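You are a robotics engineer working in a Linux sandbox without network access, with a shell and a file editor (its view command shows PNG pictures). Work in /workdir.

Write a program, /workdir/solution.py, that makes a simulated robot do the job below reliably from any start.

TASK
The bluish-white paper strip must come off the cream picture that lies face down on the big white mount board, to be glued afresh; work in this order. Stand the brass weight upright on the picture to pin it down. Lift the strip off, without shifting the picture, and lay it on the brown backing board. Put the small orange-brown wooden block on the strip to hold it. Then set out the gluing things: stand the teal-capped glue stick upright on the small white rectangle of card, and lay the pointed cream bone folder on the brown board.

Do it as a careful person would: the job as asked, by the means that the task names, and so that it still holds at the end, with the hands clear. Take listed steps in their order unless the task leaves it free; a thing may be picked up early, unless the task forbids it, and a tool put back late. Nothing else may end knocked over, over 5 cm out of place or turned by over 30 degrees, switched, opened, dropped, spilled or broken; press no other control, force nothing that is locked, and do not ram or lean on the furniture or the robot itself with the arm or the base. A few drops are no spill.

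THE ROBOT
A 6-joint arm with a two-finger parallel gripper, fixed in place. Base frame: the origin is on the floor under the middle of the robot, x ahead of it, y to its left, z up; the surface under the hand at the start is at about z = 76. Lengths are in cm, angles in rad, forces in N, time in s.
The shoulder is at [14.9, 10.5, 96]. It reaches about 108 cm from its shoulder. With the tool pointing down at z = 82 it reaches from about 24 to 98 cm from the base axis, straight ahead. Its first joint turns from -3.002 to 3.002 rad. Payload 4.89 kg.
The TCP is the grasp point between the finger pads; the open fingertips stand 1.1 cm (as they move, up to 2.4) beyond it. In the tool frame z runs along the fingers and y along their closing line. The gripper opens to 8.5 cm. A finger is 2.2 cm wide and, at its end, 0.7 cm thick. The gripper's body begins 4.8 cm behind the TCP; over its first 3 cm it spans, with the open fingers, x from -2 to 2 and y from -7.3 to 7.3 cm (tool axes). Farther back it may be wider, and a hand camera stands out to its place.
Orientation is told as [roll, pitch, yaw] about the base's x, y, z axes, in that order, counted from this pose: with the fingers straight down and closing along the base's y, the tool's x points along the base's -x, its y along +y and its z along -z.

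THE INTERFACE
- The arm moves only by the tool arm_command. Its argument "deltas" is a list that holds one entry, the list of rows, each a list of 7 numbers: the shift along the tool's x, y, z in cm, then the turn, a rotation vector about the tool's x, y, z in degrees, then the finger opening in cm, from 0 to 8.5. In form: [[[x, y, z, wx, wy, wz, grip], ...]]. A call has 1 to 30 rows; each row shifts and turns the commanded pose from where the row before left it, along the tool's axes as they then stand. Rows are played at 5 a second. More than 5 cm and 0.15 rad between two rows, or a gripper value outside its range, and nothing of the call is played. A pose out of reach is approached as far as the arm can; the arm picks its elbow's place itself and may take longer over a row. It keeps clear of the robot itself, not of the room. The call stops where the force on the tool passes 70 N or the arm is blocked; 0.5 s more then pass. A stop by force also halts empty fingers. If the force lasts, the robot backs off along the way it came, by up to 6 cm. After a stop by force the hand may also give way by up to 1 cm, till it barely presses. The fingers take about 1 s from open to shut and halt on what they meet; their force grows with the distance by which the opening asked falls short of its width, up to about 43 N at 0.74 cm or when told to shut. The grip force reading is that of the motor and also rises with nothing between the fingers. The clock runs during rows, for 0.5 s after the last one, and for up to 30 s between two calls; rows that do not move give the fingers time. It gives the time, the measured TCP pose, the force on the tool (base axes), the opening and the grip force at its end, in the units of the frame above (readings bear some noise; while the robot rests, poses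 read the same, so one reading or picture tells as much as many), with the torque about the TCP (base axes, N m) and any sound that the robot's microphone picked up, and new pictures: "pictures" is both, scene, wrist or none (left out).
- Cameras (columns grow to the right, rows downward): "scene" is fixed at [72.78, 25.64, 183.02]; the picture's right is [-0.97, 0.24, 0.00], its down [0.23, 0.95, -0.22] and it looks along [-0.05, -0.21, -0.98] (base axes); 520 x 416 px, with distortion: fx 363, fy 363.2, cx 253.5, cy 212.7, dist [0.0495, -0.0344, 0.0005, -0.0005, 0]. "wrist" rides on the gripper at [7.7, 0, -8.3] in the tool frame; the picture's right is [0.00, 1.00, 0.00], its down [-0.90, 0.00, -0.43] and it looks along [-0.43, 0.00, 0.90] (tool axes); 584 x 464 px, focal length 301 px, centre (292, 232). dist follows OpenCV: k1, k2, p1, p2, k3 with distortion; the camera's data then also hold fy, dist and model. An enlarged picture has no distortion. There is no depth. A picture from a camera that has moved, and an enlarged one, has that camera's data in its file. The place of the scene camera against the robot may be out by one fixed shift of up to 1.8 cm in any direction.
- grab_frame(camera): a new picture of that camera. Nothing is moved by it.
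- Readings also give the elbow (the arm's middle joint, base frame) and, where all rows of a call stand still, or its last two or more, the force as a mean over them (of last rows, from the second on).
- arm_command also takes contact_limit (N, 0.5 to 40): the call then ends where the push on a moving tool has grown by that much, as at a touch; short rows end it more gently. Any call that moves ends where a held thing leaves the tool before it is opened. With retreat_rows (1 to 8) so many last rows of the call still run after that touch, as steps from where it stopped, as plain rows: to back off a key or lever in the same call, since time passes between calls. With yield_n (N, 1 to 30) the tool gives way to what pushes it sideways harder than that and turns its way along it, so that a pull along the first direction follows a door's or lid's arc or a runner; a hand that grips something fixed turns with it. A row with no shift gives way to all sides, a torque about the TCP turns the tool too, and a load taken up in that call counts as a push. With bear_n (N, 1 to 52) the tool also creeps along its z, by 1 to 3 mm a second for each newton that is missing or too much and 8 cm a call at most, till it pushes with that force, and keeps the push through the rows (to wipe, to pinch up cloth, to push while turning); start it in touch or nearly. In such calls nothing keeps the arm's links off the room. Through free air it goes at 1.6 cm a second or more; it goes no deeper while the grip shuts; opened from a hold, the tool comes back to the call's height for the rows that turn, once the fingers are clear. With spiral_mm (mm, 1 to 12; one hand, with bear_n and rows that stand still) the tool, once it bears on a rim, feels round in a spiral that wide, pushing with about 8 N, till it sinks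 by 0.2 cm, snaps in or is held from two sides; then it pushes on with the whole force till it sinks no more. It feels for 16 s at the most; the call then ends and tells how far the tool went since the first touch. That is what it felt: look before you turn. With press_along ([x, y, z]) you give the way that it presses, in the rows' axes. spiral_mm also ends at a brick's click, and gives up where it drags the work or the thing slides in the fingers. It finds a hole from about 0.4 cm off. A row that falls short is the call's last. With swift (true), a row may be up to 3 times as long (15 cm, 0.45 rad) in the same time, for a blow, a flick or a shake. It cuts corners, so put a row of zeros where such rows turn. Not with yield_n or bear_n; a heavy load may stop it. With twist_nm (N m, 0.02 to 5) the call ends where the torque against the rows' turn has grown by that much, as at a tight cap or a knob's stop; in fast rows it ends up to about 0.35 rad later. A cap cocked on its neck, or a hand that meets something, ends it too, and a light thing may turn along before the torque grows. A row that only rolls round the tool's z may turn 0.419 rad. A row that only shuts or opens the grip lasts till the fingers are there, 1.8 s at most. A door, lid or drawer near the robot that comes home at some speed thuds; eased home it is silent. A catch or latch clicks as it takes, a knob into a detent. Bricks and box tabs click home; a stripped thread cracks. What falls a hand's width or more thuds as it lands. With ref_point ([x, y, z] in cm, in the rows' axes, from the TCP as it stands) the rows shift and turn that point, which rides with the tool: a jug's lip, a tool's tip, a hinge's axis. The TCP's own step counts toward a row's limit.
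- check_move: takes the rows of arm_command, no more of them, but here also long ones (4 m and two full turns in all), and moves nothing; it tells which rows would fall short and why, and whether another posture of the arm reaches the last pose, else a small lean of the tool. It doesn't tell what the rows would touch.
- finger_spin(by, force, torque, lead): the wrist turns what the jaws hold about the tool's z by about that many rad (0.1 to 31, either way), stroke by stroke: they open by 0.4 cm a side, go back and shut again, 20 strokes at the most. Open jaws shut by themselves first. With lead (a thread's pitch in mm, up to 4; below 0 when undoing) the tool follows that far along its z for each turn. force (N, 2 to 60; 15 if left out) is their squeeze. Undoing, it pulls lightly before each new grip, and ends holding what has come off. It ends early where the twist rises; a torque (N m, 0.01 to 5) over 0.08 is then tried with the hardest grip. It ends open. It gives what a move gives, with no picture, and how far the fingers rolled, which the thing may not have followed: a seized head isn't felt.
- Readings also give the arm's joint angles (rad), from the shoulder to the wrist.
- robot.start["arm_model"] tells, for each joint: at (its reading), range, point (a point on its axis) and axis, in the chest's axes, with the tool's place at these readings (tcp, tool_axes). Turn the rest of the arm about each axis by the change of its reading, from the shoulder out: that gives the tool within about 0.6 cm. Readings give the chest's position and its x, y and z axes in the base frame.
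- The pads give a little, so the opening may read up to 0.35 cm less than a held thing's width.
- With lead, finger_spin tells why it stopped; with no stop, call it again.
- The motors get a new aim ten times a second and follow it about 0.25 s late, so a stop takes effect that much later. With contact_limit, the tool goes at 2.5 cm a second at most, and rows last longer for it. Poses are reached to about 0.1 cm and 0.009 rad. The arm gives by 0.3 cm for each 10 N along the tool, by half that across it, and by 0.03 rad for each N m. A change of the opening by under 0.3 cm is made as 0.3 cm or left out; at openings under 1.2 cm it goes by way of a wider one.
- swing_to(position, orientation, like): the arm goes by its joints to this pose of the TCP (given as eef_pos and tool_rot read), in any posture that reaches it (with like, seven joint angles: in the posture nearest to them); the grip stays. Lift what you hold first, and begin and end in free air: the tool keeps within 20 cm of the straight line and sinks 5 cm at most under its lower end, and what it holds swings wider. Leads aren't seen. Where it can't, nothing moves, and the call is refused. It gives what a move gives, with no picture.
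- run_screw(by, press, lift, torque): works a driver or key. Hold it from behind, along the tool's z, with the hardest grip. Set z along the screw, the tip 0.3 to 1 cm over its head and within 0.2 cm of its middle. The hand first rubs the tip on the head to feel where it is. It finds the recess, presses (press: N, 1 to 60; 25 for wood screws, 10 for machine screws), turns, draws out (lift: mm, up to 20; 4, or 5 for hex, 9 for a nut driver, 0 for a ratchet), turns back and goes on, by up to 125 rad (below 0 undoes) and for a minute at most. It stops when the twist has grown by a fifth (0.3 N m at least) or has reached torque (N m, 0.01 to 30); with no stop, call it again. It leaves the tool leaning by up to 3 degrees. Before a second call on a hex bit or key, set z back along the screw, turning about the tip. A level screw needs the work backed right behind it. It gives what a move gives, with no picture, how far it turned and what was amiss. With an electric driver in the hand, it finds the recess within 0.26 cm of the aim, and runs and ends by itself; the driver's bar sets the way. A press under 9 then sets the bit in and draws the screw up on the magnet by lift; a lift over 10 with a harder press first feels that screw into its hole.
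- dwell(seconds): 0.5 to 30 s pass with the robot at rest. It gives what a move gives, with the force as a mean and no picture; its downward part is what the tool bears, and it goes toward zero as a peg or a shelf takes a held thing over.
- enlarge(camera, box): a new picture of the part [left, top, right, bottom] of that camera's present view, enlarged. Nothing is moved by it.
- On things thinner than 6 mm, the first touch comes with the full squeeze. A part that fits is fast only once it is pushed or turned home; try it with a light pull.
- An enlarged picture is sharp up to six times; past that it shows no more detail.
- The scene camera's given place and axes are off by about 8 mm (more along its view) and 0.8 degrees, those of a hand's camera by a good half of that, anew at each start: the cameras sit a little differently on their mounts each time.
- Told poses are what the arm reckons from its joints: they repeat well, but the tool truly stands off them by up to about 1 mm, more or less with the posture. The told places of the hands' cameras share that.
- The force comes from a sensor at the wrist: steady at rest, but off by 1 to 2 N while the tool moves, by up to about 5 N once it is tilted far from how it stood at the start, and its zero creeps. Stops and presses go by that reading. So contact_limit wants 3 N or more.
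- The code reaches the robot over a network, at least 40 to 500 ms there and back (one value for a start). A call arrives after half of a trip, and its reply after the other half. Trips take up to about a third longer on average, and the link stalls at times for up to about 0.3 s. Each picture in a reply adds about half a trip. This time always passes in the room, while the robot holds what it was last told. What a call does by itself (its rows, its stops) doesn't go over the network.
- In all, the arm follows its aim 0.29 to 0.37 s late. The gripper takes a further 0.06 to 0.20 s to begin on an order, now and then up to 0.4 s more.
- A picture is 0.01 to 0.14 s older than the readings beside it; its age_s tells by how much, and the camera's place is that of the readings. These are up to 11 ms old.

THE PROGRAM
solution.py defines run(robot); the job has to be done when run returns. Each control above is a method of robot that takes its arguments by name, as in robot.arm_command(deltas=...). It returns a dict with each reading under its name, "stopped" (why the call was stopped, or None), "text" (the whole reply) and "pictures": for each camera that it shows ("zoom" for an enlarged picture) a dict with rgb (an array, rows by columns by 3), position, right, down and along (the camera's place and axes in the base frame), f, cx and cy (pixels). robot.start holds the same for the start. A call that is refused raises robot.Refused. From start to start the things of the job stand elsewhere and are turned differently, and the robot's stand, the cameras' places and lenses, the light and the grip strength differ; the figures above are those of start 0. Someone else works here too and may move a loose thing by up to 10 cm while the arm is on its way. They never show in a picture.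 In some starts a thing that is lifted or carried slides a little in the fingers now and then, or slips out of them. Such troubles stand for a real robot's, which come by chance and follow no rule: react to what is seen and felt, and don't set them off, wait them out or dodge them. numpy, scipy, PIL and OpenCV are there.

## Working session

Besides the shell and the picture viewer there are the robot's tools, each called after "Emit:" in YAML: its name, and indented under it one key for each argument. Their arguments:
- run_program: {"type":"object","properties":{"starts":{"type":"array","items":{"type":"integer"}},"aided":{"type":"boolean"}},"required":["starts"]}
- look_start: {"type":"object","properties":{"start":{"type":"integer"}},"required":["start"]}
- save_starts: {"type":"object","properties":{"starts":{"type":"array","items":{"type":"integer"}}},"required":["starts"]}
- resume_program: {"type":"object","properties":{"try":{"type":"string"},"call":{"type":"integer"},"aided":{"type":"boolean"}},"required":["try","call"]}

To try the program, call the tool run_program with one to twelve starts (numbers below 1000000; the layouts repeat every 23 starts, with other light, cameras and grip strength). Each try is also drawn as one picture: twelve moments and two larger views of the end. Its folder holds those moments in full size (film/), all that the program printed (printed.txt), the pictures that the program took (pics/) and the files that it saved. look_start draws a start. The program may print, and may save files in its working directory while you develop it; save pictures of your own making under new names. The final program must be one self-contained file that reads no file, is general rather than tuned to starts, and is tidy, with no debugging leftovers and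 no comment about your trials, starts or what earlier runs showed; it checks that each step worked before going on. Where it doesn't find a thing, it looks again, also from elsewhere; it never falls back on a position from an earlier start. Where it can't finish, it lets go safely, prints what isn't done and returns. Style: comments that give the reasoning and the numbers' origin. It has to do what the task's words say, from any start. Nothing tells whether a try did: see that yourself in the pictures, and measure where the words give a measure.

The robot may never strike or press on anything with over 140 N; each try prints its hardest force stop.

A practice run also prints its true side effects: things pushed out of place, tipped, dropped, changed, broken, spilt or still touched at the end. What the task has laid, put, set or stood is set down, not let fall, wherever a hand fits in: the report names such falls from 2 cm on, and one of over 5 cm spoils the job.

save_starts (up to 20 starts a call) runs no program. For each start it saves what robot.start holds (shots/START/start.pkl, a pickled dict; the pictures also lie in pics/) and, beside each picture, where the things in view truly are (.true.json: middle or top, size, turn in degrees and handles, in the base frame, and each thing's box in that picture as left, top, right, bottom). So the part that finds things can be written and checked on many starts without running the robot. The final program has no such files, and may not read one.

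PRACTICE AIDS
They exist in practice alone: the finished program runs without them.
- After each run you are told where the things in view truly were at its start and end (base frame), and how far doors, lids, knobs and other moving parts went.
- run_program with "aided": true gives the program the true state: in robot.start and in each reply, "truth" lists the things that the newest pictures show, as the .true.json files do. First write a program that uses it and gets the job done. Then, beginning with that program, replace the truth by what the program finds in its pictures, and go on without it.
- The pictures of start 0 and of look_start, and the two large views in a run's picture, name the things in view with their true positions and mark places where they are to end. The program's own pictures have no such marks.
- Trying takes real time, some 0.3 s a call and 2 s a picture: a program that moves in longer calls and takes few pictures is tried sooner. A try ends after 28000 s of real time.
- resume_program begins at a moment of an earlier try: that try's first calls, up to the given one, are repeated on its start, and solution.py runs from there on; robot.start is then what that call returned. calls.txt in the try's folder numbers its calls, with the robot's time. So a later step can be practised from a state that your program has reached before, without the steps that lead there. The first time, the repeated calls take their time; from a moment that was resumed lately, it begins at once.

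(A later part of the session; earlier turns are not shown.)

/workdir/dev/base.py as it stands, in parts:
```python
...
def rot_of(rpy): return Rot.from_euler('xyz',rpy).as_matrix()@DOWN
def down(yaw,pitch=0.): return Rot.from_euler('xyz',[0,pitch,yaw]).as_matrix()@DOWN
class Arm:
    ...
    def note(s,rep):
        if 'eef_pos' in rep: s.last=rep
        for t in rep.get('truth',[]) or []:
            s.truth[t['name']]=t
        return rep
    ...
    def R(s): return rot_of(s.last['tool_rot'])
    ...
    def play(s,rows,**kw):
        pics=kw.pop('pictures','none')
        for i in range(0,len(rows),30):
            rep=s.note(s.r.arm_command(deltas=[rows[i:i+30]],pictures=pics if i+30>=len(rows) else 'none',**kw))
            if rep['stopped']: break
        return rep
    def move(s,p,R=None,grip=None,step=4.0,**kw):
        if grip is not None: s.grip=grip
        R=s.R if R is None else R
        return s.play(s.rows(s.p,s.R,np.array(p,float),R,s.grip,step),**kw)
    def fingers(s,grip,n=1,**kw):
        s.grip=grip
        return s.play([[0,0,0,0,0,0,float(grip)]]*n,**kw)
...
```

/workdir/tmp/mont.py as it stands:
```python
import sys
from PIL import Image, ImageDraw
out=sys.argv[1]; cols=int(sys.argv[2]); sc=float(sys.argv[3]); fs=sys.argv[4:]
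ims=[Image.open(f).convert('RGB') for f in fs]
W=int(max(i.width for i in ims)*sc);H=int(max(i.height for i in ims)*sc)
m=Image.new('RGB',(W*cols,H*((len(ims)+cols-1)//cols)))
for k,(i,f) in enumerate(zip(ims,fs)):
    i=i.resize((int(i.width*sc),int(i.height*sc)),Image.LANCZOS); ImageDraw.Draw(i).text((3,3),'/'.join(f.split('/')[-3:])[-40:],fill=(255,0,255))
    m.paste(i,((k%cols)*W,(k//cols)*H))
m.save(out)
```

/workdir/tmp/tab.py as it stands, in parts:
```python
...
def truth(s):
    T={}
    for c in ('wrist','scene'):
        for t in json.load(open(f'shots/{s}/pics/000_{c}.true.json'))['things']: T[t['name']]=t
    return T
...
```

View /workdir/tmp/m.png

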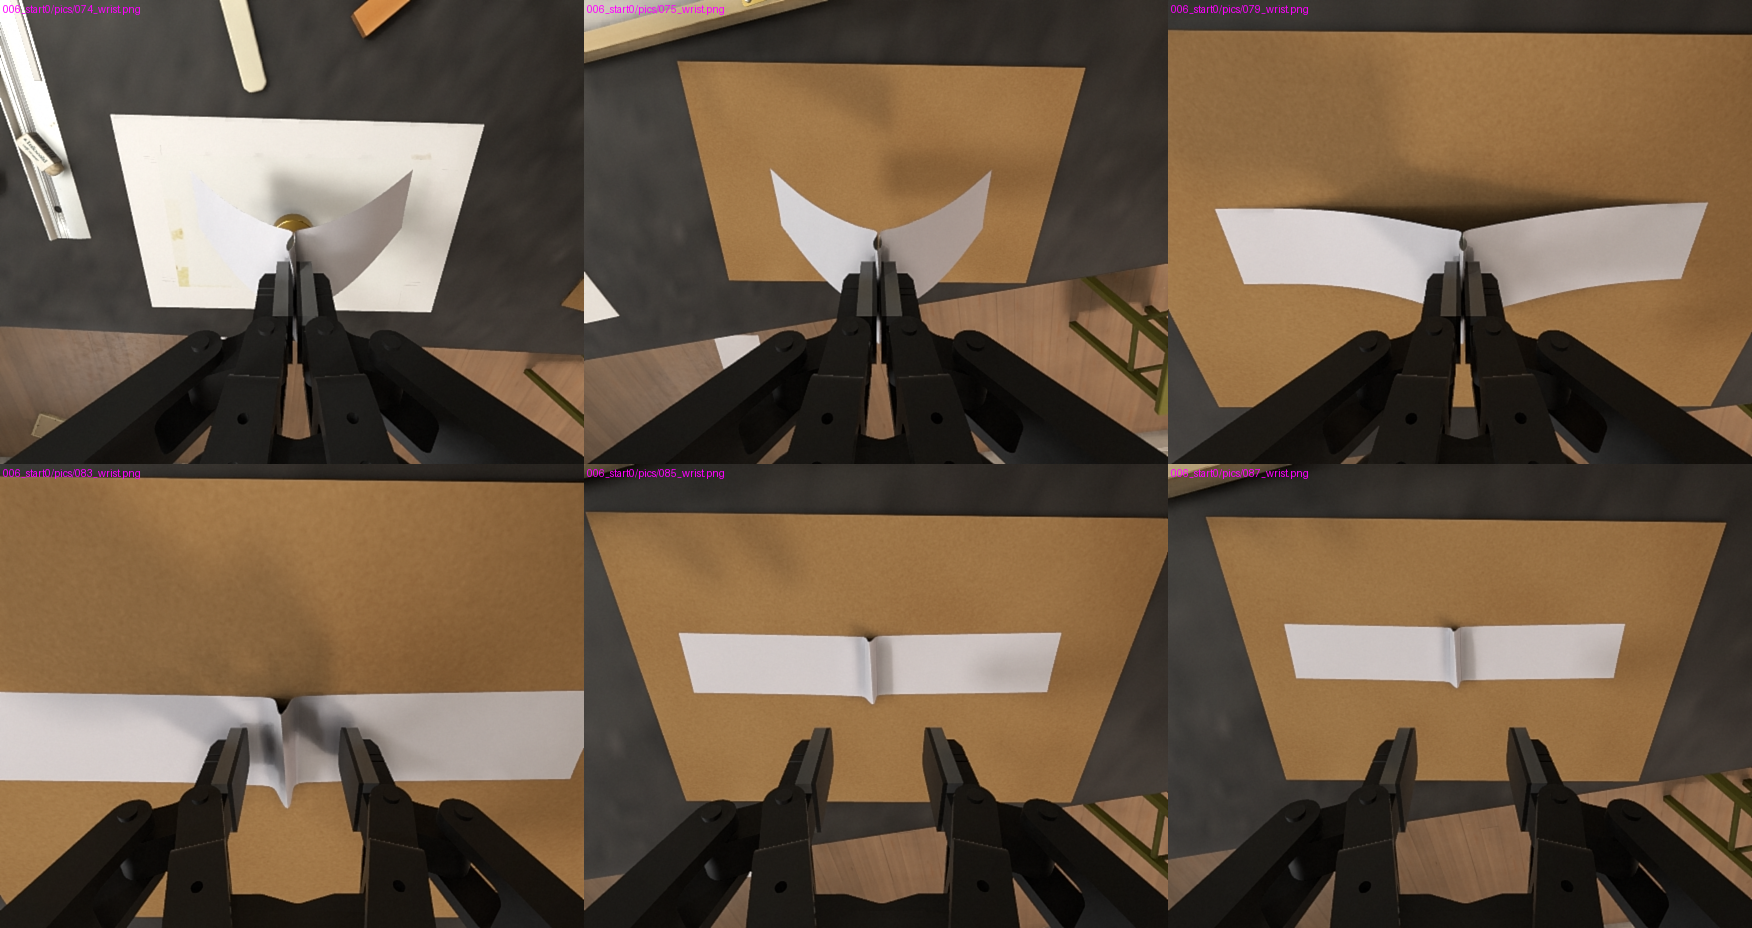

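```bash
cd /workdir; cat > dev/e5.py <<'E'
W0,W1=6.0,1.5
def st(a):
    t=a.truth["picture's paper strip"]; c=np.array(t['own_corners']); print('   ',t['centre'],'len %.1f'%np.linalg.norm(c[0]-c[1]),'top',t['top_z'],t['lies_open'], a.truth['watercolour picture']['own_corners'][::2])
def sh(tag,rep): print(tag,rep['eef_pos'],'F',rep['ft_force'],'w',rep['width'],'gf',rep['gripper_force'],bool(rep['stopped']))
def run(robot):
    a=Arm(robot); a.fingers(W0)
    p=a.p
    rep=a.move([p[0],p[1],77.5],step=0.1,contact_limit=3); sh('touch',rep)
    rep=a.play([[0,0,0,0,0,0,W0]]*4,bear_n=4); sh('bear',rep)
    gs=list(np.linspace(W0,W1,int((W0-W1)/0.4)+1)[1:])+[W1]*2
    rep=a.play([[0,0,0,0,0,0,float(g)] for g in gs],bear_n=4,pictures='wrist'); sh('half',rep); st(a)
    a.grip=W1
    rep=a.move(a.p+[0,0,2],step=0.5,pictures='wrist'); sh('up',rep); st(a)
    rep=a.move(a.p+[0,0,18],step=1.5,pictures='wrist'); sh('up',rep); st(a)
    B=np.array([88.5,28.7]); yaw=np.radians(-12)
    rep=a.move([B[0]-2,B[1],98],down(yaw),step=2.5,pictures='wrist'); sh('over',rep); st(a)
    rep=a.move([B[0]-2,B[1],79.5],down(yaw),step=1); sh('z',rep); st(a)
    rep=a.move([B[0]-2,B[1],77.5],step=0.1,contact_limit=3); sh('touch',rep)
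    rep=a.play([[0,0,0,0,0,0,float(g)] for g in np.linspace(W1,W0,10)],bear_n=3,pictures='wrist'); sh('open',rep);st(a)
    a.grip=W0
    rep=a.move(a.p+[0,0,6],step=1.5,pictures='wrist'); sh('up',rep); st(a)
E
cat dev/base.py dev/e5.py > solution.py
```

```text
(no output)
```

Emit:
resume_program:
  try: "004_start0"
  call: 51
  aided: true

```text
start 0: the program ran to its end; ended at 116 s after 11 calls; force stops 0; side effects: none; picture: runs/007_start0/film.png
truly, at the start (base frame, cm): brass paper weight middle [68.5, -2.3, 78.2], turned 161.0 degrees; watercolour picture middle [87.5, -27.0, 76.1], its own corners [[96.3, -40.8, 76.2], [95.2, -12.6, 76.2], [78.8, -13.2, 76.2], [79.9, -41.5, 76.2]], 100% lying open; picture's paper strip middle [80.7, -27.5, 76.2], its own corners [[84.2, -42.1, 76.3], [81.9, -12.5, 76.3], [77.2, -12.8, 76.2], [79.5, -42.5, 76.2]], 100% lying open; brown backing board middle [88.5, 28.7, 76.1], turned -102.0 degrees; pine offcut middle [65.4, -20.0, 76.7], turned -49.0 degrees; glue stick middle [61.0, -11.3, 80.8], turned 128.0 degrees; mount board offcut middle [51.2, -33.9, 76.1], turned -21.0 degrees; bone folder middle [66.3, -33.6, 76.3], turned -163.0 degrees; green pencil middle [49.5, -11.5, 76.4], turned 74.0 degrees; left turn button middle [59.7, 3.1, 79.2], turned to 0.0 degrees (shut 0.0, open 90.0); far turn button middle [46.0, 20.9, 79.2], turned to 0.0 degrees (shut 0.0, open 90.0)
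truly, at the end (base frame, cm): brass paper weight middle [88.1, -27.0, 78.2], turned 63.0 degrees; watercolour picture middle [87.5, -27.0, 76.1], its own corners [[96.5, -40.7, 76.2], [95.0, -12.5, 76.2], [78.6, -13.3, 76.2], [80.1, -41.6, 76.2]], 100% lying open; picture's paper strip middle [80.5, -27.6, 76.4], its own corners [[83.2, -41.1, 76.2], [82.3, -13.8, 76.2], [77.6, -14.0, 76.2], [78.6, -41.2, 76.2]], 98% lying open; brown backing board middle [88.5, 28.7, 76.1], turned -102.0 degrees; pine offcut middle [65.4, -20.0, 76.7], turned -49.0 degrees; glue stick middle [61.0, -11.3, 80.8], turned 128.0 degrees; mount board offcut middle [51.2, -33.9, 76.1], turned -21.0 degrees; bone folder middle [66.3, -33.6, 76.3], turned -163.0 degrees; filler sheet middle [58.5, 22.1, 78.5], its own corners [[68.0, 6.6, 78.5], [68.0, 37.6, 78.5], [49.0, 37.6, 78.5], [49.0, 6.6, 78.5]], 100% lying open; white window mat middle [58.5, 22.1, 78.4], turned 90.0 degrees; pine picture frame middle [58.5, 22.1, 77.5], turned 90.0 degrees; right turn button middle [57.3, 41.1, 79.2], turned to 0.0 degrees (shut 0.0, open 90.0); far turn button middle [46.0, 20.9, 79.2], turned to 0.0 degrees (shut 0.0, open 90.0)
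truly, parts that move: left turn button turns from 0 (shut) to 90 (open) degrees: 0 at the start, 0 to 0 on the way, 0 at the end; far turn button turns from 0 (shut) to 90 (open) degrees: 0 at the start, 0 to 0 on the way, 0 at the end; near turn button turns from 0 (shut) to 90 (open) degrees: 0 at the start, 0 to 0 on the way, 0 at the end; right turn button turns from 0 (shut) to 90 (open) degrees: 0 at the start, 0 to 0 on the way, 0 at the end
touch [80.65, -27.51, 78.11] F [0.4, 1.0, 0.7] w 6.01 gf 0.1 True
bear [80.66, -27.52, 78.1] F [-0.3, 1.0, 4.6] w 6.01 gf 0.7 False
half [80.73, -27.58, 78.65] F [0.9, 0.4, 2.6] w 1.41 gf 0.1 False
    [80.8, -27.7, 76.4] len 25.2 top 78.7 0.92 [[96.5, -40.7, 76.2], [78.6, -13.3, 76.2]]
up [80.71, -27.56, 80.43] F [0.0, 0.2, 0.1] w 1.41 gf 0.1 False
    [80.7, -27.6, 77.0] len 25.4 top 80.4 0.93 [[96.5, -40.7, 76.2], [78.6, -13.3, 76.2]]
up [80.7, -27.55, 98.42] F [0.7, 0.0, -0.8] w 1.41 gf 0.0 False
    [80.5, -27.6, 76.4] len 27.3 top 78.6 0.98 [[96.5, -40.7, 76.2], [78.6, -13.3, 76.2]]
over [86.34, 28.75, 97.97] F [0.1, 0.2, 0.2] w 1.41 gf 0.0 False
    [80.5, -27.6, 76.4] len 27.3 top 78.6 0.98 [[96.5, -40.7, 76.2], [78.6, -13.3, 76.2]]
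z [86.54, 28.64, 79.51] F [0.2, 0.2, 0.3] w 1.41 gf 0.1 False
    [80.5, -27.6, 76.4] len 27.3 top 78.6 0.98 [[96.5, -40.7, 76.2], [78.6, -13.3, 76.2]]
touch [86.54, 28.63, 78.72] F [0.4, 1.0, 0.8] w 1.41 gf 0.0 True
open [86.53, 28.63, 78.16] F [-0.9, -0.3, 3.7] w 6.01 gf 0.3 False
    [80.5, -27.6, 76.4] len 27.3 top 78.6 0.98 [[96.5, -40.7, 76.2], [78.6, -13.3, 76.2]]
up [86.56, 28.7, 83.95] F [0.2, 0.0, -0.3] w 6.01 gf 0.0 False
    [80.5, -27.6, 76.4] len 27.3 top 78.6 0.98 [[96.5, -40.7, 76.2], [78.6, -13.3, 76.2]]
```

```bash
cd /workdir; p=$(ls -d runs/* | tail -1)/pics; python3 tmp/mont.py tmp/m.png 3 0.8 $(ls $p/*wrist.png | tail -6)
```

```text
(no output)
```

View /workdir/tmp/m.png

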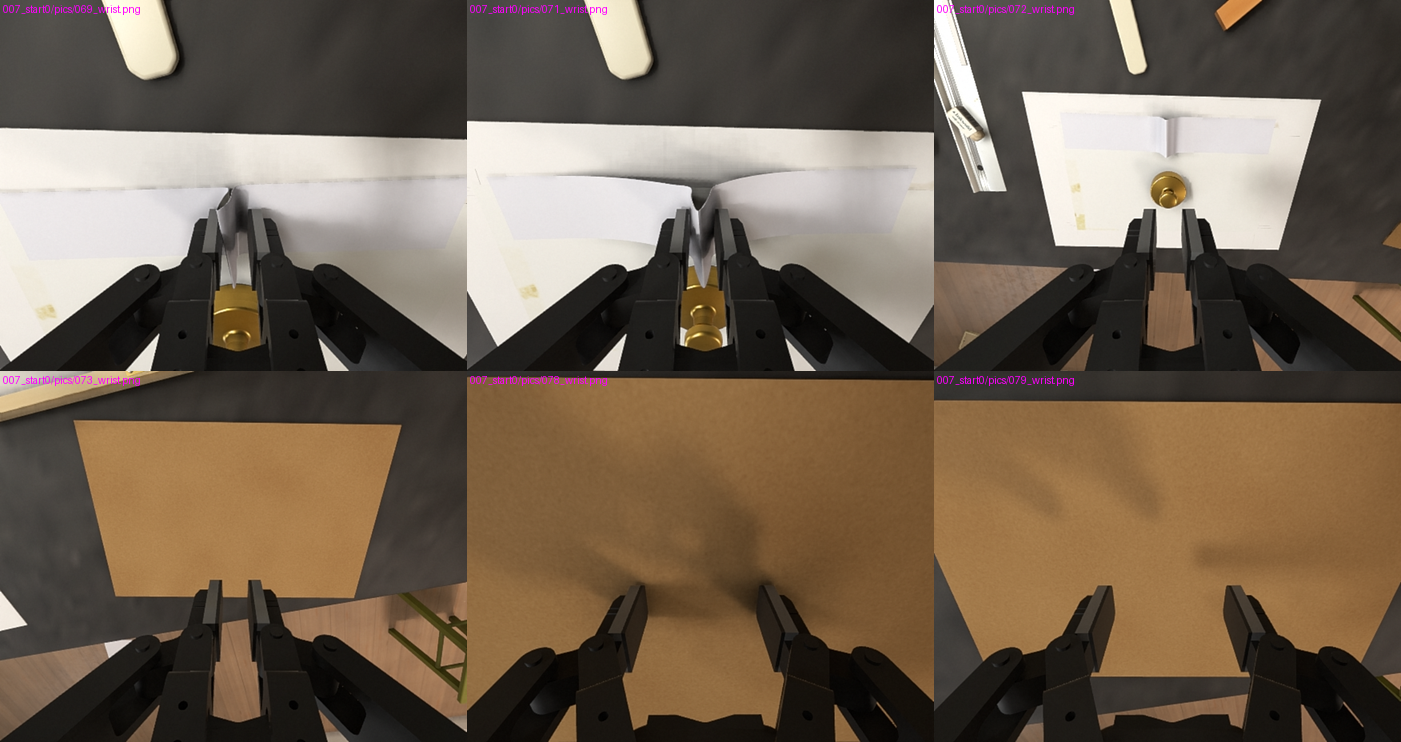

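```bash
cd /workdir; cat > dev/e5.py <<'E'
W0,W1=3.0,0
def st(a):
    t=a.truth["picture's paper strip"]; c=np.array(t['own_corners']); print('   ',t['centre'],'len %.1f'%np.linalg.norm(c[0]-c[1]),'top',t['top_z'],t['lies_open'], a.truth['watercolour picture']['own_corners'][::2])
def sh(tag,rep): print(tag,rep['eef_pos'],'F',rep['ft_force'],'w',rep['width'],'gf',rep['gripper_force'],bool(rep['stopped']))
def run(robot):
    a=Arm(robot); a.fingers(W0)
    p=a.p
    rep=a.move([p[0],p[1],77.5],step=0.1,contact_limit=3); sh('touch',rep)
    rep=a.play([[0,0,0,0,0,0,W0]]*4,bear_n=5); sh('bear',rep)
    gs=[2.5,2,1.5,1,0.5,0,0,0]
    rep=a.play([[0,0,0,0,0,0,float(g)] for g in gs],bear_n=5,pictures='wrist'); sh('half',rep); st(a)
    a.grip=W1
    rep=a.move(a.p+[0,0,2],step=0.5); sh('up',rep); st(a)
    rep=a.move(a.p+[0,0,18],step=1.5,pictures='wrist'); sh('up',rep); st(a)
    B=np.array([88.5,28.7]); yaw=np.radians(-12)
    rep=a.move([B[0]-2,B[1],98],down(yaw),step=2.5); sh('over',rep); st(a)
    rep=a.move([B[0]-2,B[1],79.5],down(yaw),step=1); sh('z',rep); st(a)
    rep=a.move([B[0]-2,B[1],77.5],step=0.1,contact_limit=3); sh('touch',rep)
    rep=a.play([[0,0,0,0,0,0,0]]*4,bear_n=5); sh('bear',rep)
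    rep=a.play([[0,0,0,0,0,0,float(g)] for g in (1.3,1.7,2.1,2.5,2.9,3.3,3.3)],bear_n=5,pictures='wrist'); sh('open',rep);st(a)
    rep=a.play([[0,0,0,0,0,0,float(g)] for g in (3.7,4.1,4.5,4.5)],bear_n=5,pictures='wrist'); sh('open',rep);st(a)
    a.grip=4.5
    rep=a.move(a.p+[0,0,6],step=1.5,pictures='wrist'); sh('up',rep); st(a)
    a.note(robot.dwell(seconds=5))
    rep=a.move(a.p+[0,0,6],step=1.5,pictures='wrist'); sh('up',rep); st(a)
E
cat dev/base.py dev/e5.py > solution.py
```

```text
(no output)
```

Emit:
resume_program:
  try: "004_start0"
  call: 51
  aided: true

```text
start 0: the program ran to its end; ended at 125 s after 15 calls; force stops 0; side effects: none; picture: runs/008_start0/film.png
truly, at the start (base frame, cm): brass paper weight middle [68.5, -2.3, 78.2], turned 161.0 degrees; watercolour picture middle [87.5, -27.0, 76.1], its own corners [[96.3, -40.8, 76.2], [95.2, -12.6, 76.2], [78.8, -13.2, 76.2], [79.9, -41.5, 76.2]], 100% lying open; picture's paper strip middle [80.7, -27.5, 76.2], its own corners [[84.2, -42.1, 76.3], [81.9, -12.5, 76.3], [77.2, -12.8, 76.2], [79.5, -42.5, 76.2]], 100% lying open; brown backing board middle [88.5, 28.7, 76.1], turned -102.0 degrees; pine offcut middle [65.4, -20.0, 76.7], turned -49.0 degrees; glue stick middle [61.0, -11.3, 80.8], turned 128.0 degrees; mount board offcut middle [51.2, -33.9, 76.1], turned -21.0 degrees; bone folder middle [66.3, -33.6, 76.3], turned -163.0 degrees; green pencil middle [49.5, -11.5, 76.4], turned 74.0 degrees; left turn button middle [59.7, 3.1, 79.2], turned to 0.0 degrees (shut 0.0, open 90.0); far turn button middle [46.0, 20.9, 79.2], turned to 0.0 degrees (shut 0.0, open 90.0)
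truly, at the end (base frame, cm): brass paper weight middle [88.1, -27.0, 78.2], turned 63.0 degrees; watercolour picture middle [87.5, -27.0, 76.1], its own corners [[96.5, -40.7, 76.2], [95.0, -12.5, 76.2], [78.6, -13.3, 76.2], [80.1, -41.6, 76.2]], 100% lying open; picture's paper strip middle [85.8, 26.9, 76.5], its own corners [[86.4, 12.5, 76.4], [89.2, 40.9, 76.4], [84.6, 41.1, 76.3], [81.8, 13.2, 76.3]], 100% lying open; brown backing board middle [88.5, 28.7, 76.1], turned -102.0 degrees; pine offcut middle [65.4, -20.0, 76.7], turned -49.0 degrees; glue stick middle [61.0, -11.3, 80.8], turned 128.0 degrees; mount board offcut middle [51.2, -33.9, 76.1], turned -21.0 degrees; bone folder middle [66.3, -33.6, 76.3], turned -163.0 degrees; filler sheet middle [58.5, 22.1, 78.5], its own corners [[68.0, 6.6, 78.5], [68.0, 37.6, 78.5], [49.0, 37.6, 78.5], [49.0, 6.6, 78.5]], 100% lying open; white window mat middle [58.5, 22.1, 78.4], turned 90.0 degrees; pine picture frame middle [58.5, 22.1, 77.5], turned 90.0 degrees; right turn button middle [57.3, 41.1, 79.2], turned to 0.0 degrees (shut 0.0, open 90.0); far turn button middle [46.0, 20.9, 79.2], turned to 0.0 degrees (shut 0.0, open 90.0)
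truly, parts that move: left turn button turns from 0 (shut) to 90 (open) degrees: 0 at the start, 0 to 0 on the way, 0 at the end; far turn button turns from 0 (shut) to 90 (open) degrees: 0 at the start, 0 to 0 on the way, 0 at the end; near turn button turns from 0 (shut) to 90 (open) degrees: 0 at the start, 0 to 0 on the way, 0 at the end; right turn button turns from 0 (shut) to 90 (open) degrees: 0 at the start, 0 to 0 on the way, 0 at the end
touch [80.67, -27.53, 78.58] F [0.6, -0.2, 0.4] w 3.0 gf 0.0 True
bear [80.67, -27.53, 78.57] F [-0.4, 0.5, 4.4] w 3.0 gf 0.4 False
half [80.73, -27.59, 78.68] F [1.2, 0.2, 4.4] w 0.4 gf 5.1 False
    [80.4, -27.8, 76.4] len 27.5 top 77.3 0.99 [[96.5, -40.7, 76.2], [78.6, -13.3, 76.2]]
up [80.7, -27.53, 80.29] F [0.3, -0.1, -0.5] w 0.17 gf 42.6 False
    [81.2, -27.7, 76.6] len 26.0 top 79.0 0.96 [[96.5, -40.7, 76.2], [78.6, -13.3, 76.2]]
up [80.61, -27.53, 98.31] F [0.8, 0.0, -0.9] w 0.17 gf 43.2 False
    [80.6, -27.4, 91.1] len 16.4 top 97.0 0.61 [[96.5, -40.7, 76.2], [78.6, -13.3, 76.2]]
over [86.31, 28.72, 98.19] F [0.4, -0.4, -0.5] w 0.17 gf 43.0 False
    [86.3, 28.7, 91.0] len 16.4 top 96.8 0.6 [[96.5, -40.7, 76.2], [78.6, -13.3, 76.2]]
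z [86.57, 28.74, 79.56] F [0.7, 0.2, 0.5] w 0.17 gf 43.2 False
    [86.9, 28.4, 76.5] len 26.5 top 78.2 0.98 [[96.5, -40.7, 76.2], [78.6, -13.3, 76.2]]
touch [86.59, 28.73, 79.05] F [-0.6, 0.0, 1.0] w 0.17 gf 42.9 True
bear [86.59, 28.7, 78.92] F [0.2, 0.6, 5.0] w 0.17 gf 43.2 False
open [86.58, 28.71, 78.69] F [0.0, 0.3, 4.1] w 3.32 gf 0.0 False
    [86.0, 27.6, 76.4] len 28.6 top 77.3 1.0 [[96.5, -40.7, 76.2], [78.6, -13.3, 76.2]]
open [86.57, 28.71, 78.55] F [-0.1, 0.1, 4.3] w 4.51 gf 0.1 False
    [86.0, 27.1, 76.5] len 29.0 top 77.3 1.0 [[96.5, -40.7, 76.2], [78.6, -13.3, 76.2]]
up [86.59, 28.69, 84.32] F [0.1, 0.1, -0.7] w 4.51 gf 0.1 False
    [85.8, 26.9, 76.5] len 28.5 top 77.3 1.0 [[96.5, -40.7, 76.2], [78.6, -13.3, 76.2]]
up [86.58, 28.68, 90.34] F [0.1, 0.6, -0.8] w 4.51 gf 0.0 False
    [85.8, 26.9, 76.5] len 28.5 top 77.3 1.0 [[96.5, -40.7, 76.2], [78.6, -13.3, 76.2]]
```

```bash
cd /workdir; p=$(ls -d runs/* | tail -1)/pics; python3 tmp/mont.py tmp/m.png 3 0.8 $(ls $p/*wrist.png | tail -6)
```

```text
(no output)
```

View /workdir/tmp/m.png

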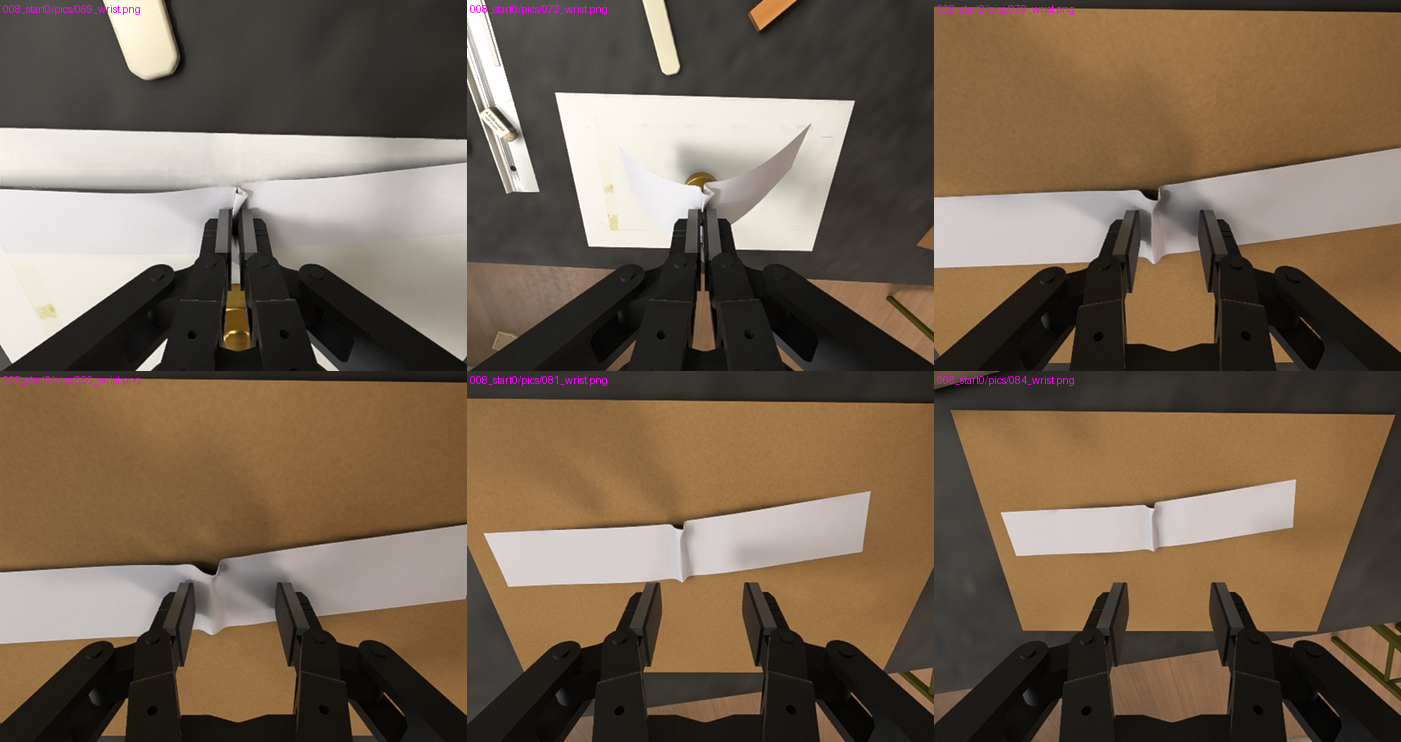

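```bash
cd /workdir; cat > dev/e6.py <<'E'
def proj(c,p):
    d=np.array(p)-c['position']; z=d@c['along']; return c['cx']+c['f']*(d@c['right'])/z, c['cy']+c['f']*(d@c['down'])/z
def run(robot):
    import pickle
    a=Arm(robot); c=robot.start['pictures']['scene']
    a.move([60,0,115],down(0))
    a.move([80,20,120],down(0,-np.pi/2))
    out=[]
    def shot():
        u,v=proj(c,a.p-a.R[:,2]*8)
        rep=robot.enlarge(camera='scene',box=[int(u-100),int(v-80),int(u+100),int(v+80)])
        out.append((rep['pictures']['zoom'],a.p,a.R,a.grip))
    shot(); a.fingers(3.5); shot()
    a.move(a.p,a.R@Rot.from_rotvec([0,0,np.pi/2]).as_matrix()); shot()
    a.fingers(0); a.move(a.p,a.R@Rot.from_rotvec([0,0,-np.pi/2]).as_matrix()); shot()
    pickle.dump(out,open('geo.pkl','wb'))
E
cat dev/base.py dev/e6.py > solution.py
```

```text
(no output)
```

Emit:
run_program:
  starts: [0]

```text
start 0: the program ran to its end; ended at 15 s after 10 calls; force stops 0; side effects: none; picture: runs/009_start0/film.png
truly, at the start (base frame, cm): brass paper weight middle [68.5, -2.3, 78.2], turned 161.0 degrees; watercolour picture middle [87.5, -27.0, 76.1], its own corners [[96.3, -40.8, 76.2], [95.2, -12.6, 76.2], [78.8, -13.2, 76.2], [79.9, -41.5, 76.2]], 100% lying open; picture's paper strip middle [80.7, -27.5, 76.2], its own corners [[84.2, -42.1, 76.3], [81.9, -12.5, 76.3], [77.2, -12.8, 76.2], [79.5, -42.5, 76.2]], 100% lying open; brown backing board middle [88.5, 28.7, 76.1], turned -102.0 degrees; pine offcut middle [65.4, -20.0, 76.7], turned -49.0 degrees; glue stick middle [61.0, -11.3, 80.8], turned 128.0 degrees; mount board offcut middle [51.2, -33.9, 76.1], turned -21.0 degrees; bone folder middle [66.3, -33.6, 76.3], turned -163.0 degrees;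 green pencil middle [49.5, -11.5, 76.4], turned 74.0 degrees; left turn button middle [59.7, 3.1, 79.2], turned to 0.0 degrees (shut 0.0, open 90.0); far turn button middle [46.0, 20.9, 79.2], turned to 0.0 degrees (shut 0.0, open 90.0)
truly, at the end (base frame, cm): brass paper weight middle [68.5, -2.3, 78.2], turned 161.0 degrees; watercolour picture middle [87.5, -27.0, 76.1], its own corners [[96.3, -40.8, 76.2], [95.2, -12.6, 76.2], [78.8, -13.2, 76.2], [79.9, -41.5, 76.2]], 100% lying open; picture's paper strip middle [80.7, -27.5, 76.2], its own corners [[84.2, -42.1, 76.3], [81.9, -12.5, 76.3], [77.2, -12.8, 76.2], [79.5, -42.5, 76.2]], 100% lying open; brown backing board middle [88.5, 28.7, 76.1], turned -102.0 degrees; pine offcut middle [65.4, -20.0, 76.7], turned -49.0 degrees; glue stick middle [61.0, -11.3, 80.8], turned 128.0 degrees; mount board offcut middle [51.2, -33.9, 76.1], turned -21.0 degrees; bone folder middle [66.3, -33.6, 76.3], turned -163.0 degrees; near turn button middle [70.9, 23.3, 79.2], turned to 0.0 degrees (shut 0.0, open 90.0)
truly, parts that move: left turn button turns from 0 (shut) to 90 (open) degrees: 0 at the start, 0 to 0 on the way, 0 at the end; far turn button turns from 0 (shut) to 90 (open) degrees: 0 at the start, 0 to 0 on the way, 0 at the end; near turn button turns from 0 (shut) to 90 (open) degrees: 0 at the start, 0 to 0 on the way, 0 at the end
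```

```bash
cd /workdir; cat > tmp/geo.py <<'E'
import pickle,glob,numpy as np,cv2
out=pickle.load(open(sorted(glob.glob('runs/*/geo.pkl')+glob.glob('runs/*/*/geo.pkl'))[-1],'rb'))
ims=[]
for k,(c,p,R,g) in enumerate(out[:3]):
    S=22; zs=np.arange(-24*S,5*S)/S; ys=np.arange(-13*S,13*S)/S
    ax=R[:,0] if k==2 else R[:,1]
    P=p+zs[:,None,None]*R[:,2]+ys[None,:,None]*ax
    d=P-c['position']; z=d@c['along']
    im=cv2.remap(c['rgb'],(c['cx']+c['f']*(d@c['right'])/z).astype('f'),(c['cy']+c['f']*(d@c['down'])/z).astype('f'),cv2.INTER_CUBIC)
    im=(255*(im/255.)**0.55).astype('uint8')
    for t in range(-24,5,2):
        cv2.line(im,(0,(t+24)*S),(26*S,(t+24)*S),(255,0,0) if t==0 else (255,255,0),1) if t%4==0 else None; cv2.putText(im,str(t),(0,(t+24)*S),0,0.4,(0,0,255))
    for t in range(-12,13,4):
        cv2.line(im,((t+13)*S,0),((t+13)*S,29*S),(255,0,0) if t==0 else (255,255,0),1); cv2.putText(im,str(t),((t+13)*S,29*S-3),0,0.4,(0,0,255))
    ims.append(im)
cv2.imwrite('tmp/m.png',np.hstack(ims)[...,::-1])
E
python3 tmp/geo.py
```

```text
(no output)
```

View /workdir/tmp/m.png

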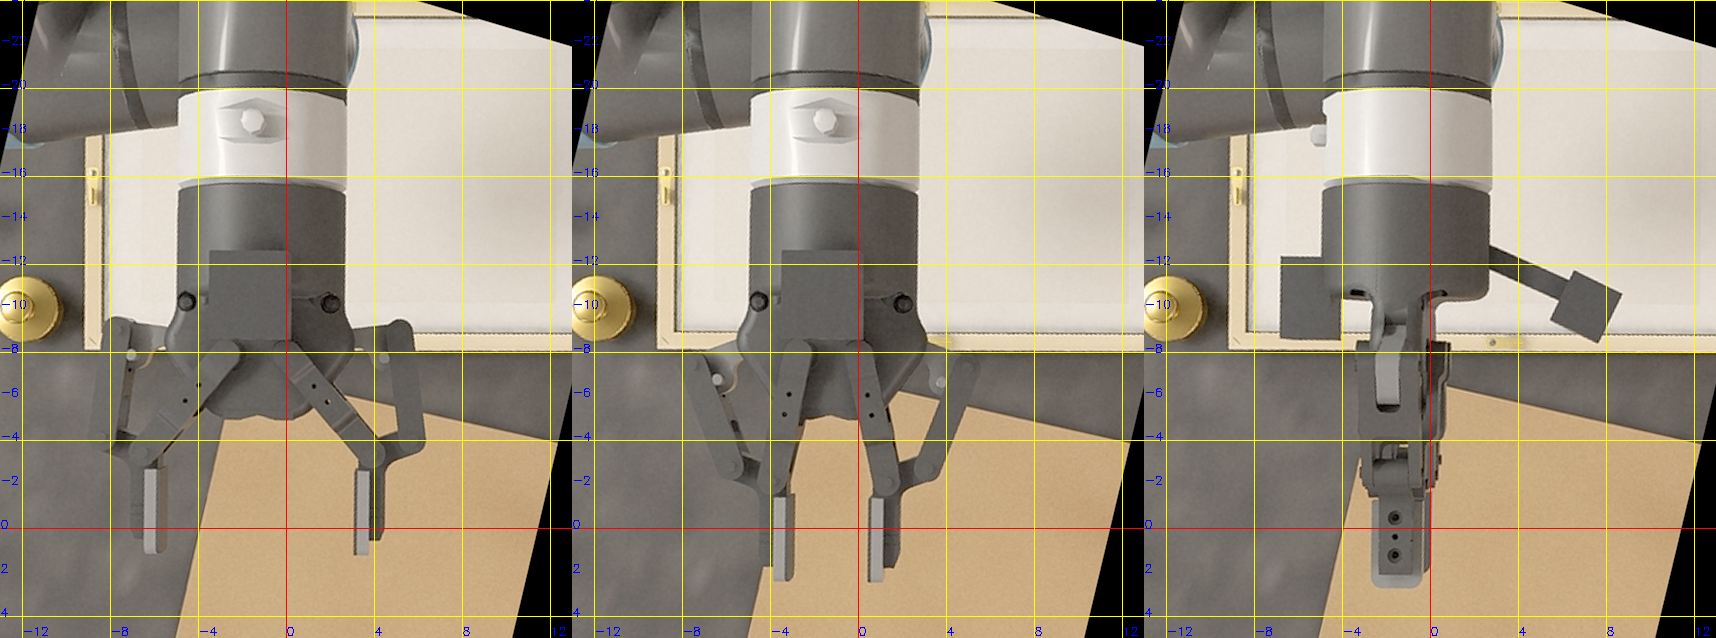

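Emit:
save_starts:
  starts: [40,41,42,43,44,45,46,47,48,49,50,51,52,53,54,55,56,57,58,59]

```text
shots/40: start.pkl, pics/000_scene.true.json, pics/000_wrist.true.json
shots/41: start.pkl, pics/000_scene.true.json, pics/000_wrist.true.json
shots/42: start.pkl, pics/000_scene.true.json, pics/000_wrist.true.json
shots/43: start.pkl, pics/000_scene.true.json, pics/000_wrist.true.json
shots/44: start.pkl, pics/000_scene.true.json, pics/000_wrist.true.json
shots/45: start.pkl, pics/000_scene.true.json, pics/000_wrist.true.json
shots/46: start.pkl, pics/000_scene.true.json, pics/000_wrist.true.json
shots/47: start.pkl, pics/000_scene.true.json, pics/000_wrist.true.json
shots/48: start.pkl, pics/000_scene.true.json, pics/000_wrist.true.json
shots/49: start.pkl, pics/000_scene.true.json, pics/000_wrist.true.json
shots/50: start.pkl, pics/000_scene.true.json, pics/000_wrist.true.json
shots/51: start.pkl, pics/000_scene.true.json, pics/000_wrist.true.json
shots/52: start.pkl, pics/000_scene.true.json, pics/000_wrist.true.json
shots/53: start.pkl, pics/000_scene.true.json, pics/000_wrist.true.json
shots/54: start.pkl, pics/000_scene.true.json, pics/000_wrist.true.json
shots/55: start.pkl, pics/000_scene.true.json, pics/000_wrist.true.json
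shots/56: start.pkl, pics/000_scene.true.json, pics/000_wrist.true.json
shots/57: start.pkl, pics/000_scene.true.json, pics/000_wrist.true.json
shots/58: start.pkl, pics/000_scene.true.json, pics/000_wrist.true.json
shots/59: start.pkl, pics/000_scene.true.json, pics/000_wrist.true.json
```

Emit:
save_starts:
  starts: [60,61,62,63,64,65,66,67,68,69,70,71,72,73,74,75,76,77,78,79]

```text
shots/60: start.pkl, pics/000_scene.true.json, pics/000_wrist.true.json
shots/61: start.pkl, pics/000_scene.true.json, pics/000_wrist.true.json
shots/62: start.pkl, pics/000_scene.true.json, pics/000_wrist.true.json
shots/63: start.pkl, pics/000_scene.true.json, pics/000_wrist.true.json
shots/64: start.pkl, pics/000_scene.true.json, pics/000_wrist.true.json
shots/65: start.pkl, pics/000_scene.true.json, pics/000_wrist.true.json
shots/66: start.pkl, pics/000_scene.true.json, pics/000_wrist.true.json
shots/67: start.pkl, pics/000_scene.true.json, pics/000_wrist.true.json
shots/68: start.pkl, pics/000_scene.true.json, pics/000_wrist.true.json
shots/69: start.pkl, pics/000_scene.true.json, pics/000_wrist.true.json
shots/70: start.pkl, pics/000_scene.true.json, pics/000_wrist.true.json
shots/71: start.pkl, pics/000_scene.true.json, pics/000_wrist.true.json
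shots/72: start.pkl, pics/000_scene.true.json, pics/000_wrist.true.json
shots/73: start.pkl, pics/000_scene.true.json, pics/000_wrist.true.json
shots/74: start.pkl, pics/000_scene.true.json, pics/000_wrist.true.json
shots/75: start.pkl, pics/000_scene.true.json, pics/000_wrist.true.json
shots/76: start.pkl, pics/000_scene.true.json, pics/000_wrist.true.json
shots/77: start.pkl, pics/000_scene.true.json, pics/000_wrist.true.json
shots/78: start.pkl, pics/000_scene.true.json, pics/000_wrist.true.json
shots/79: start.pkl, pics/000_scene.true.json, pics/000_wrist.true.json
```

```bash
cd /workdir; cat > tmp/col.py <<'E'
import sys; sys.path.insert(0,'tmp')
from tab import truth
import pickle,json,numpy as np,cv2
def proj(c,P):
    d=np.array(P,float)-c['position']; z=d@c['along']; x=d@c['right']/z; y=d@c['down']/z
    if 'dist' in c:
        k1,k2,p1,p2,k3=c['dist']; r=x*x+y*y; k=1+k1*r+k2*r*r+k3*r**3
        x,y=x*k+2*p1*x*y+p2*(r+2*x*x),y*k+p1*(r+2*y*y)+2*p2*x*y
    return c['cx']+c['f']*x,c['cy']+c.get('fy',c['f'])*y
import matplotlib; matplotlib.use('Agg'); import matplotlib.pyplot as plt
E
python3 -c "import matplotlib" ; python3 - <<'E'
import pickle,numpy as np
from PIL import Image, ImageDraw
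ks=set(); 
for s in range(80):
    d=pickle.load(open(f'/workdir/shots/{s}/start.pkl','rb'))
    w=d['pictures']['wrist']; c=d['pictures']['scene']
    ks.add((tuple(sorted(w)),w['rgb'].shape,c['rgb'].shape,c.get('model'),tuple(np.round(d['chest position'],0))))
print(ks)
im=Image.new('RGB',(292*7,232*5))
for i,s in enumerate(range(40,75)):
    d=pickle.load(open(f'/workdir/shots/{s}/start.pkl','rb'))
    a=Image.fromarray(d['pictures']['wrist']['rgb']).resize((292,232)); ImageDraw.Draw(a).text((5,5),str(s),fill=(255,255,0))
    im.paste(a,((i%7)*292,(i//7)*232))
im.save('/workdir/tmp/m.png')
E
```

```text
{(('age_s', 'along', 'cx', 'cy', 'down', 'f', 'position', 'rgb', 'right'), (464, 584, 3), (416, 520, 3), 'radial', (np.float64(-0.0), np.float64(-0.0), np.float64(96.0)))}Traceback (most recent call last):
  File "<string>", line 1, in <module>
    import matplotlib
ModuleNotFoundError: No module named 'matplotlib'
```

View /workdir/tmp/m.png

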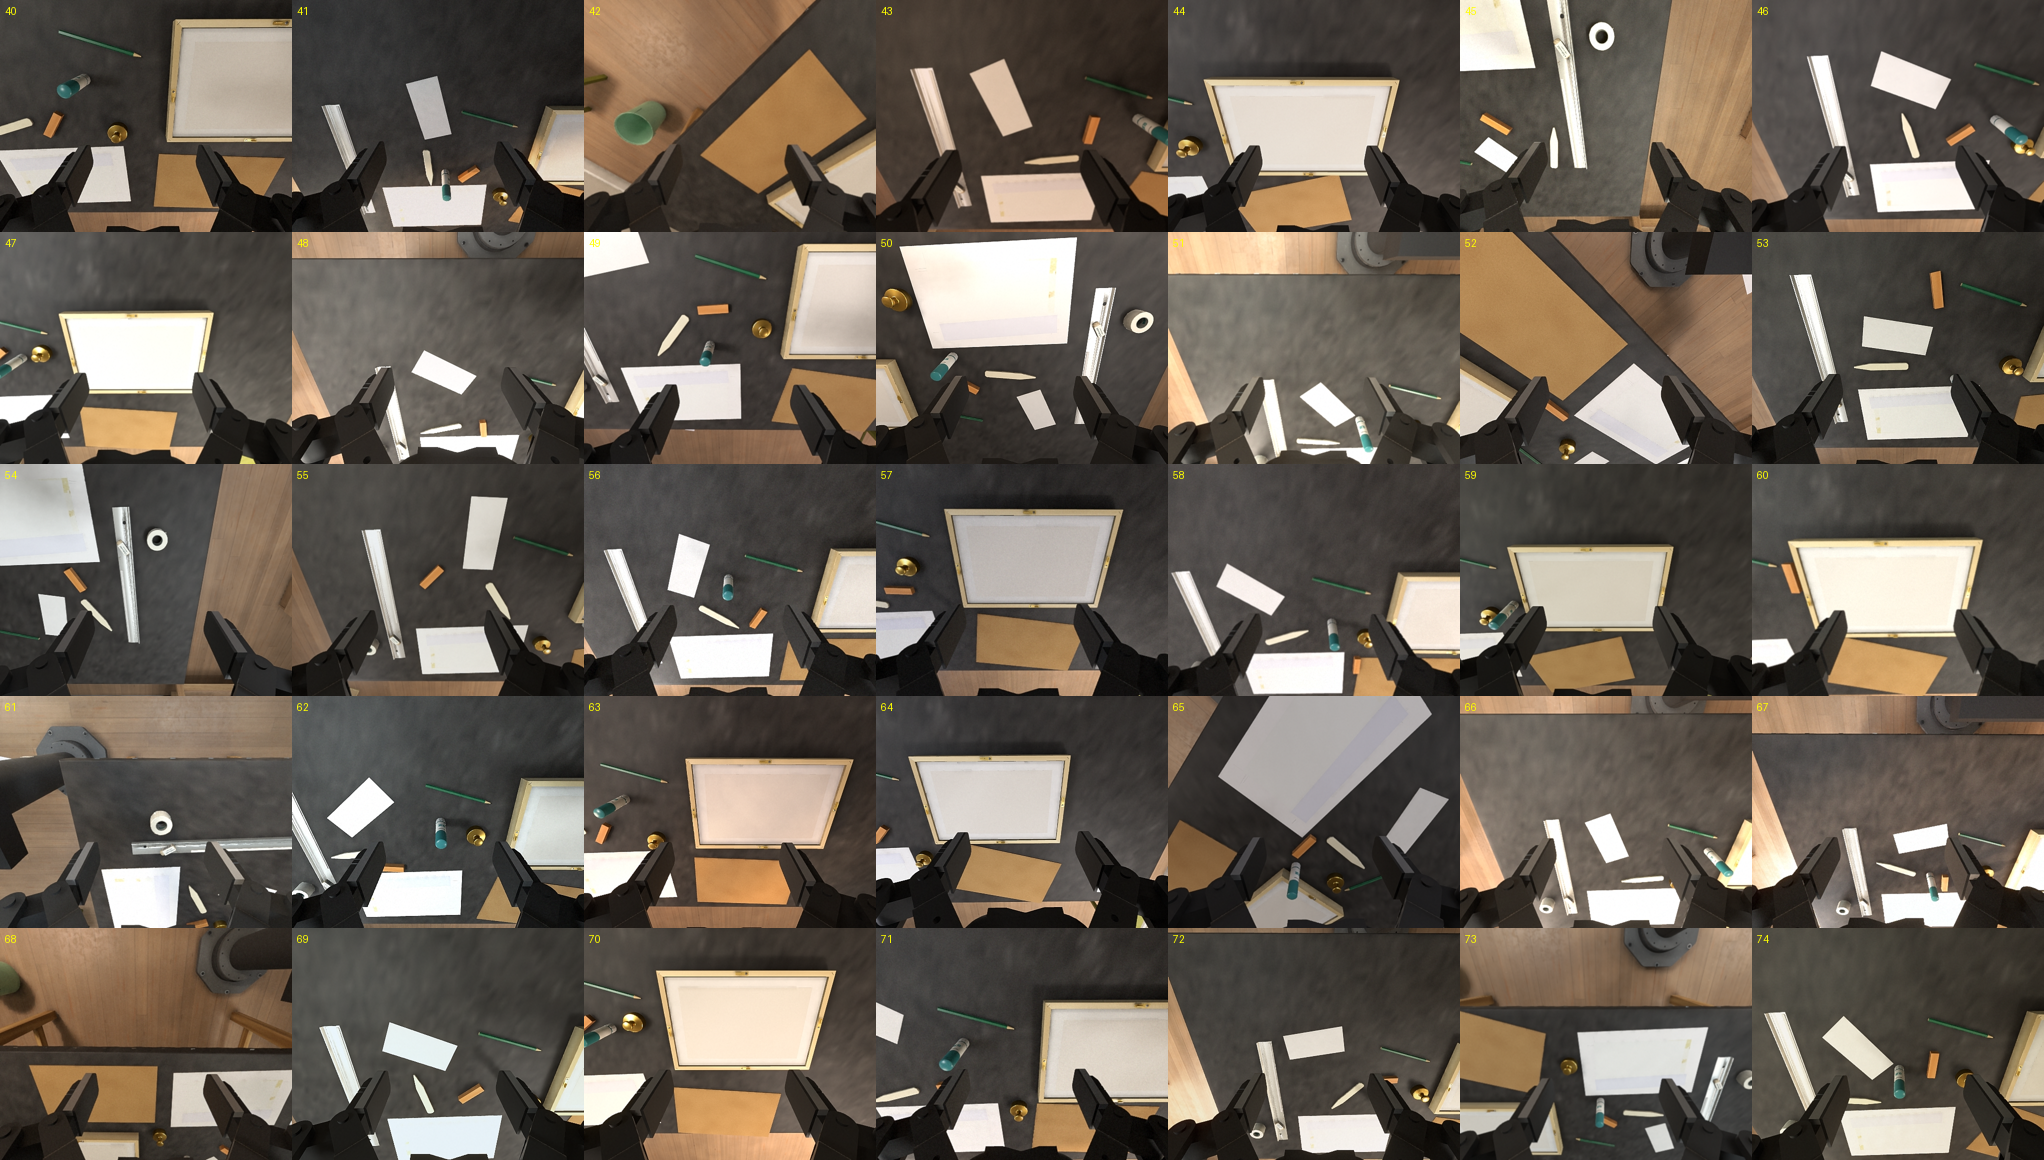

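```bash
cd /workdir; sed -i '$d' tmp/col.py; cat > tmp/c2.py <<'E'
import sys; sys.path.insert(0,'tmp'); sys.path.insert(0,'dev')
from col import *; from base import *
M=[];A=[]
for s in range(80):
    d=pickle.load(open(f'shots/{s}/start.pkl','rb')); w=d['pictures']['wrist']; R=rot_of(d['tool_rot'])
    M.append(np.r_[R.T@(w['position']-d['eef_pos']),R.T@w['along'],R.T@w['right'],w['f'],w['cx'],w['cy']])
M=np.array(M); np.set_printoptions(precision=3,suppress=True,linewidth=150); print(M.mean(0),M.std(0),M.min(0),M.max(0),sep='\n')
from collections import defaultdict
C=defaultdict(list)
for s in range(80):
    d=pickle.load(open(f'shots/{s}/start.pkl','rb'))
    for cam in ('scene','wrist'):
        c=d['pictures'][cam]; im=c['rgb'].astype(float)
        TT={t['name']:t for t in json.load(open(f'shots/{s}/pics/000_{cam}.true.json'))['things']}
        hsv=cv2.cvtColor(c['rgb'],cv2.COLOR_RGB2HSV)
        v=im.max(2); sat=(v-im.min(2))/(v+1)
        g=im[(v<np.percentile(v,50))&(v>np.percentile(v,20))&(sat<0.35)]
        tab=np.median(g,0)
        if cam=='scene': C['tabV'+cam].append([tab.mean(),*(tab/tab.mean())[[0,2]]])
        for n in ('brown backing board','pine offcut','brass paper weight','mount board offcut','bone folder','glue stick','green pencil'):
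            if n not in TT: continue
            l,t,r,b=TT[n]['box']; px=im[t:b,l:r].reshape(-1,3)
            if len(px)<20: continue
            px=px/(tab/tab.mean()); 
            if n in('glue stick','green pencil'): k=px[:,1]-px[:,0]; px=px[k>np.percentile(k,88)]
            else: k=px.max(1); px=px[k>np.percentile(k,75 if n!='brown backing board' else 40)]
            if len(px)==0: continue
            m=np.median(px,0); h=cv2.cvtColor((m[None,None]/300).astype('f'),cv2.COLOR_RGB2HSV)[0,0]
            C[n+' '+cam].append([h[0],h[1],m.max()/tab.mean()])
for n in sorted(C): a=np.array(C[n]); print('%-28s'%n,len(a),*[np.percentile(a[:,i],[3,15,50,85,97]).round(2) for i in range(3)])
E
python3 tmp/c2.py
```

```text
[  7.693  -0.002  -8.212  -0.43    0.      0.903   0.      1.     -0.    301.    292.    232.   ]
[0.081 0.081 0.035 0.001 0.001 0.    0.001 0.    0.001 0.    0.    0.   ]
[  7.536  -0.131  -8.26   -0.433  -0.003   0.902  -0.003   1.     -0.003 301.    292.    232.   ]
[  7.84    0.144  -7.993  -0.429   0.003   0.903   0.002   1.      0.002 301.    292.    232.   ]Traceback (most recent call last):
  File "/workdir/tmp/c2.py", line 22, in <module>
    l,t,r,b=TT[n]['box']; px=im[t:b,l:r].reshape(-1,3)
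            ~~~~~^^^^^^^
KeyError: 'box'
```

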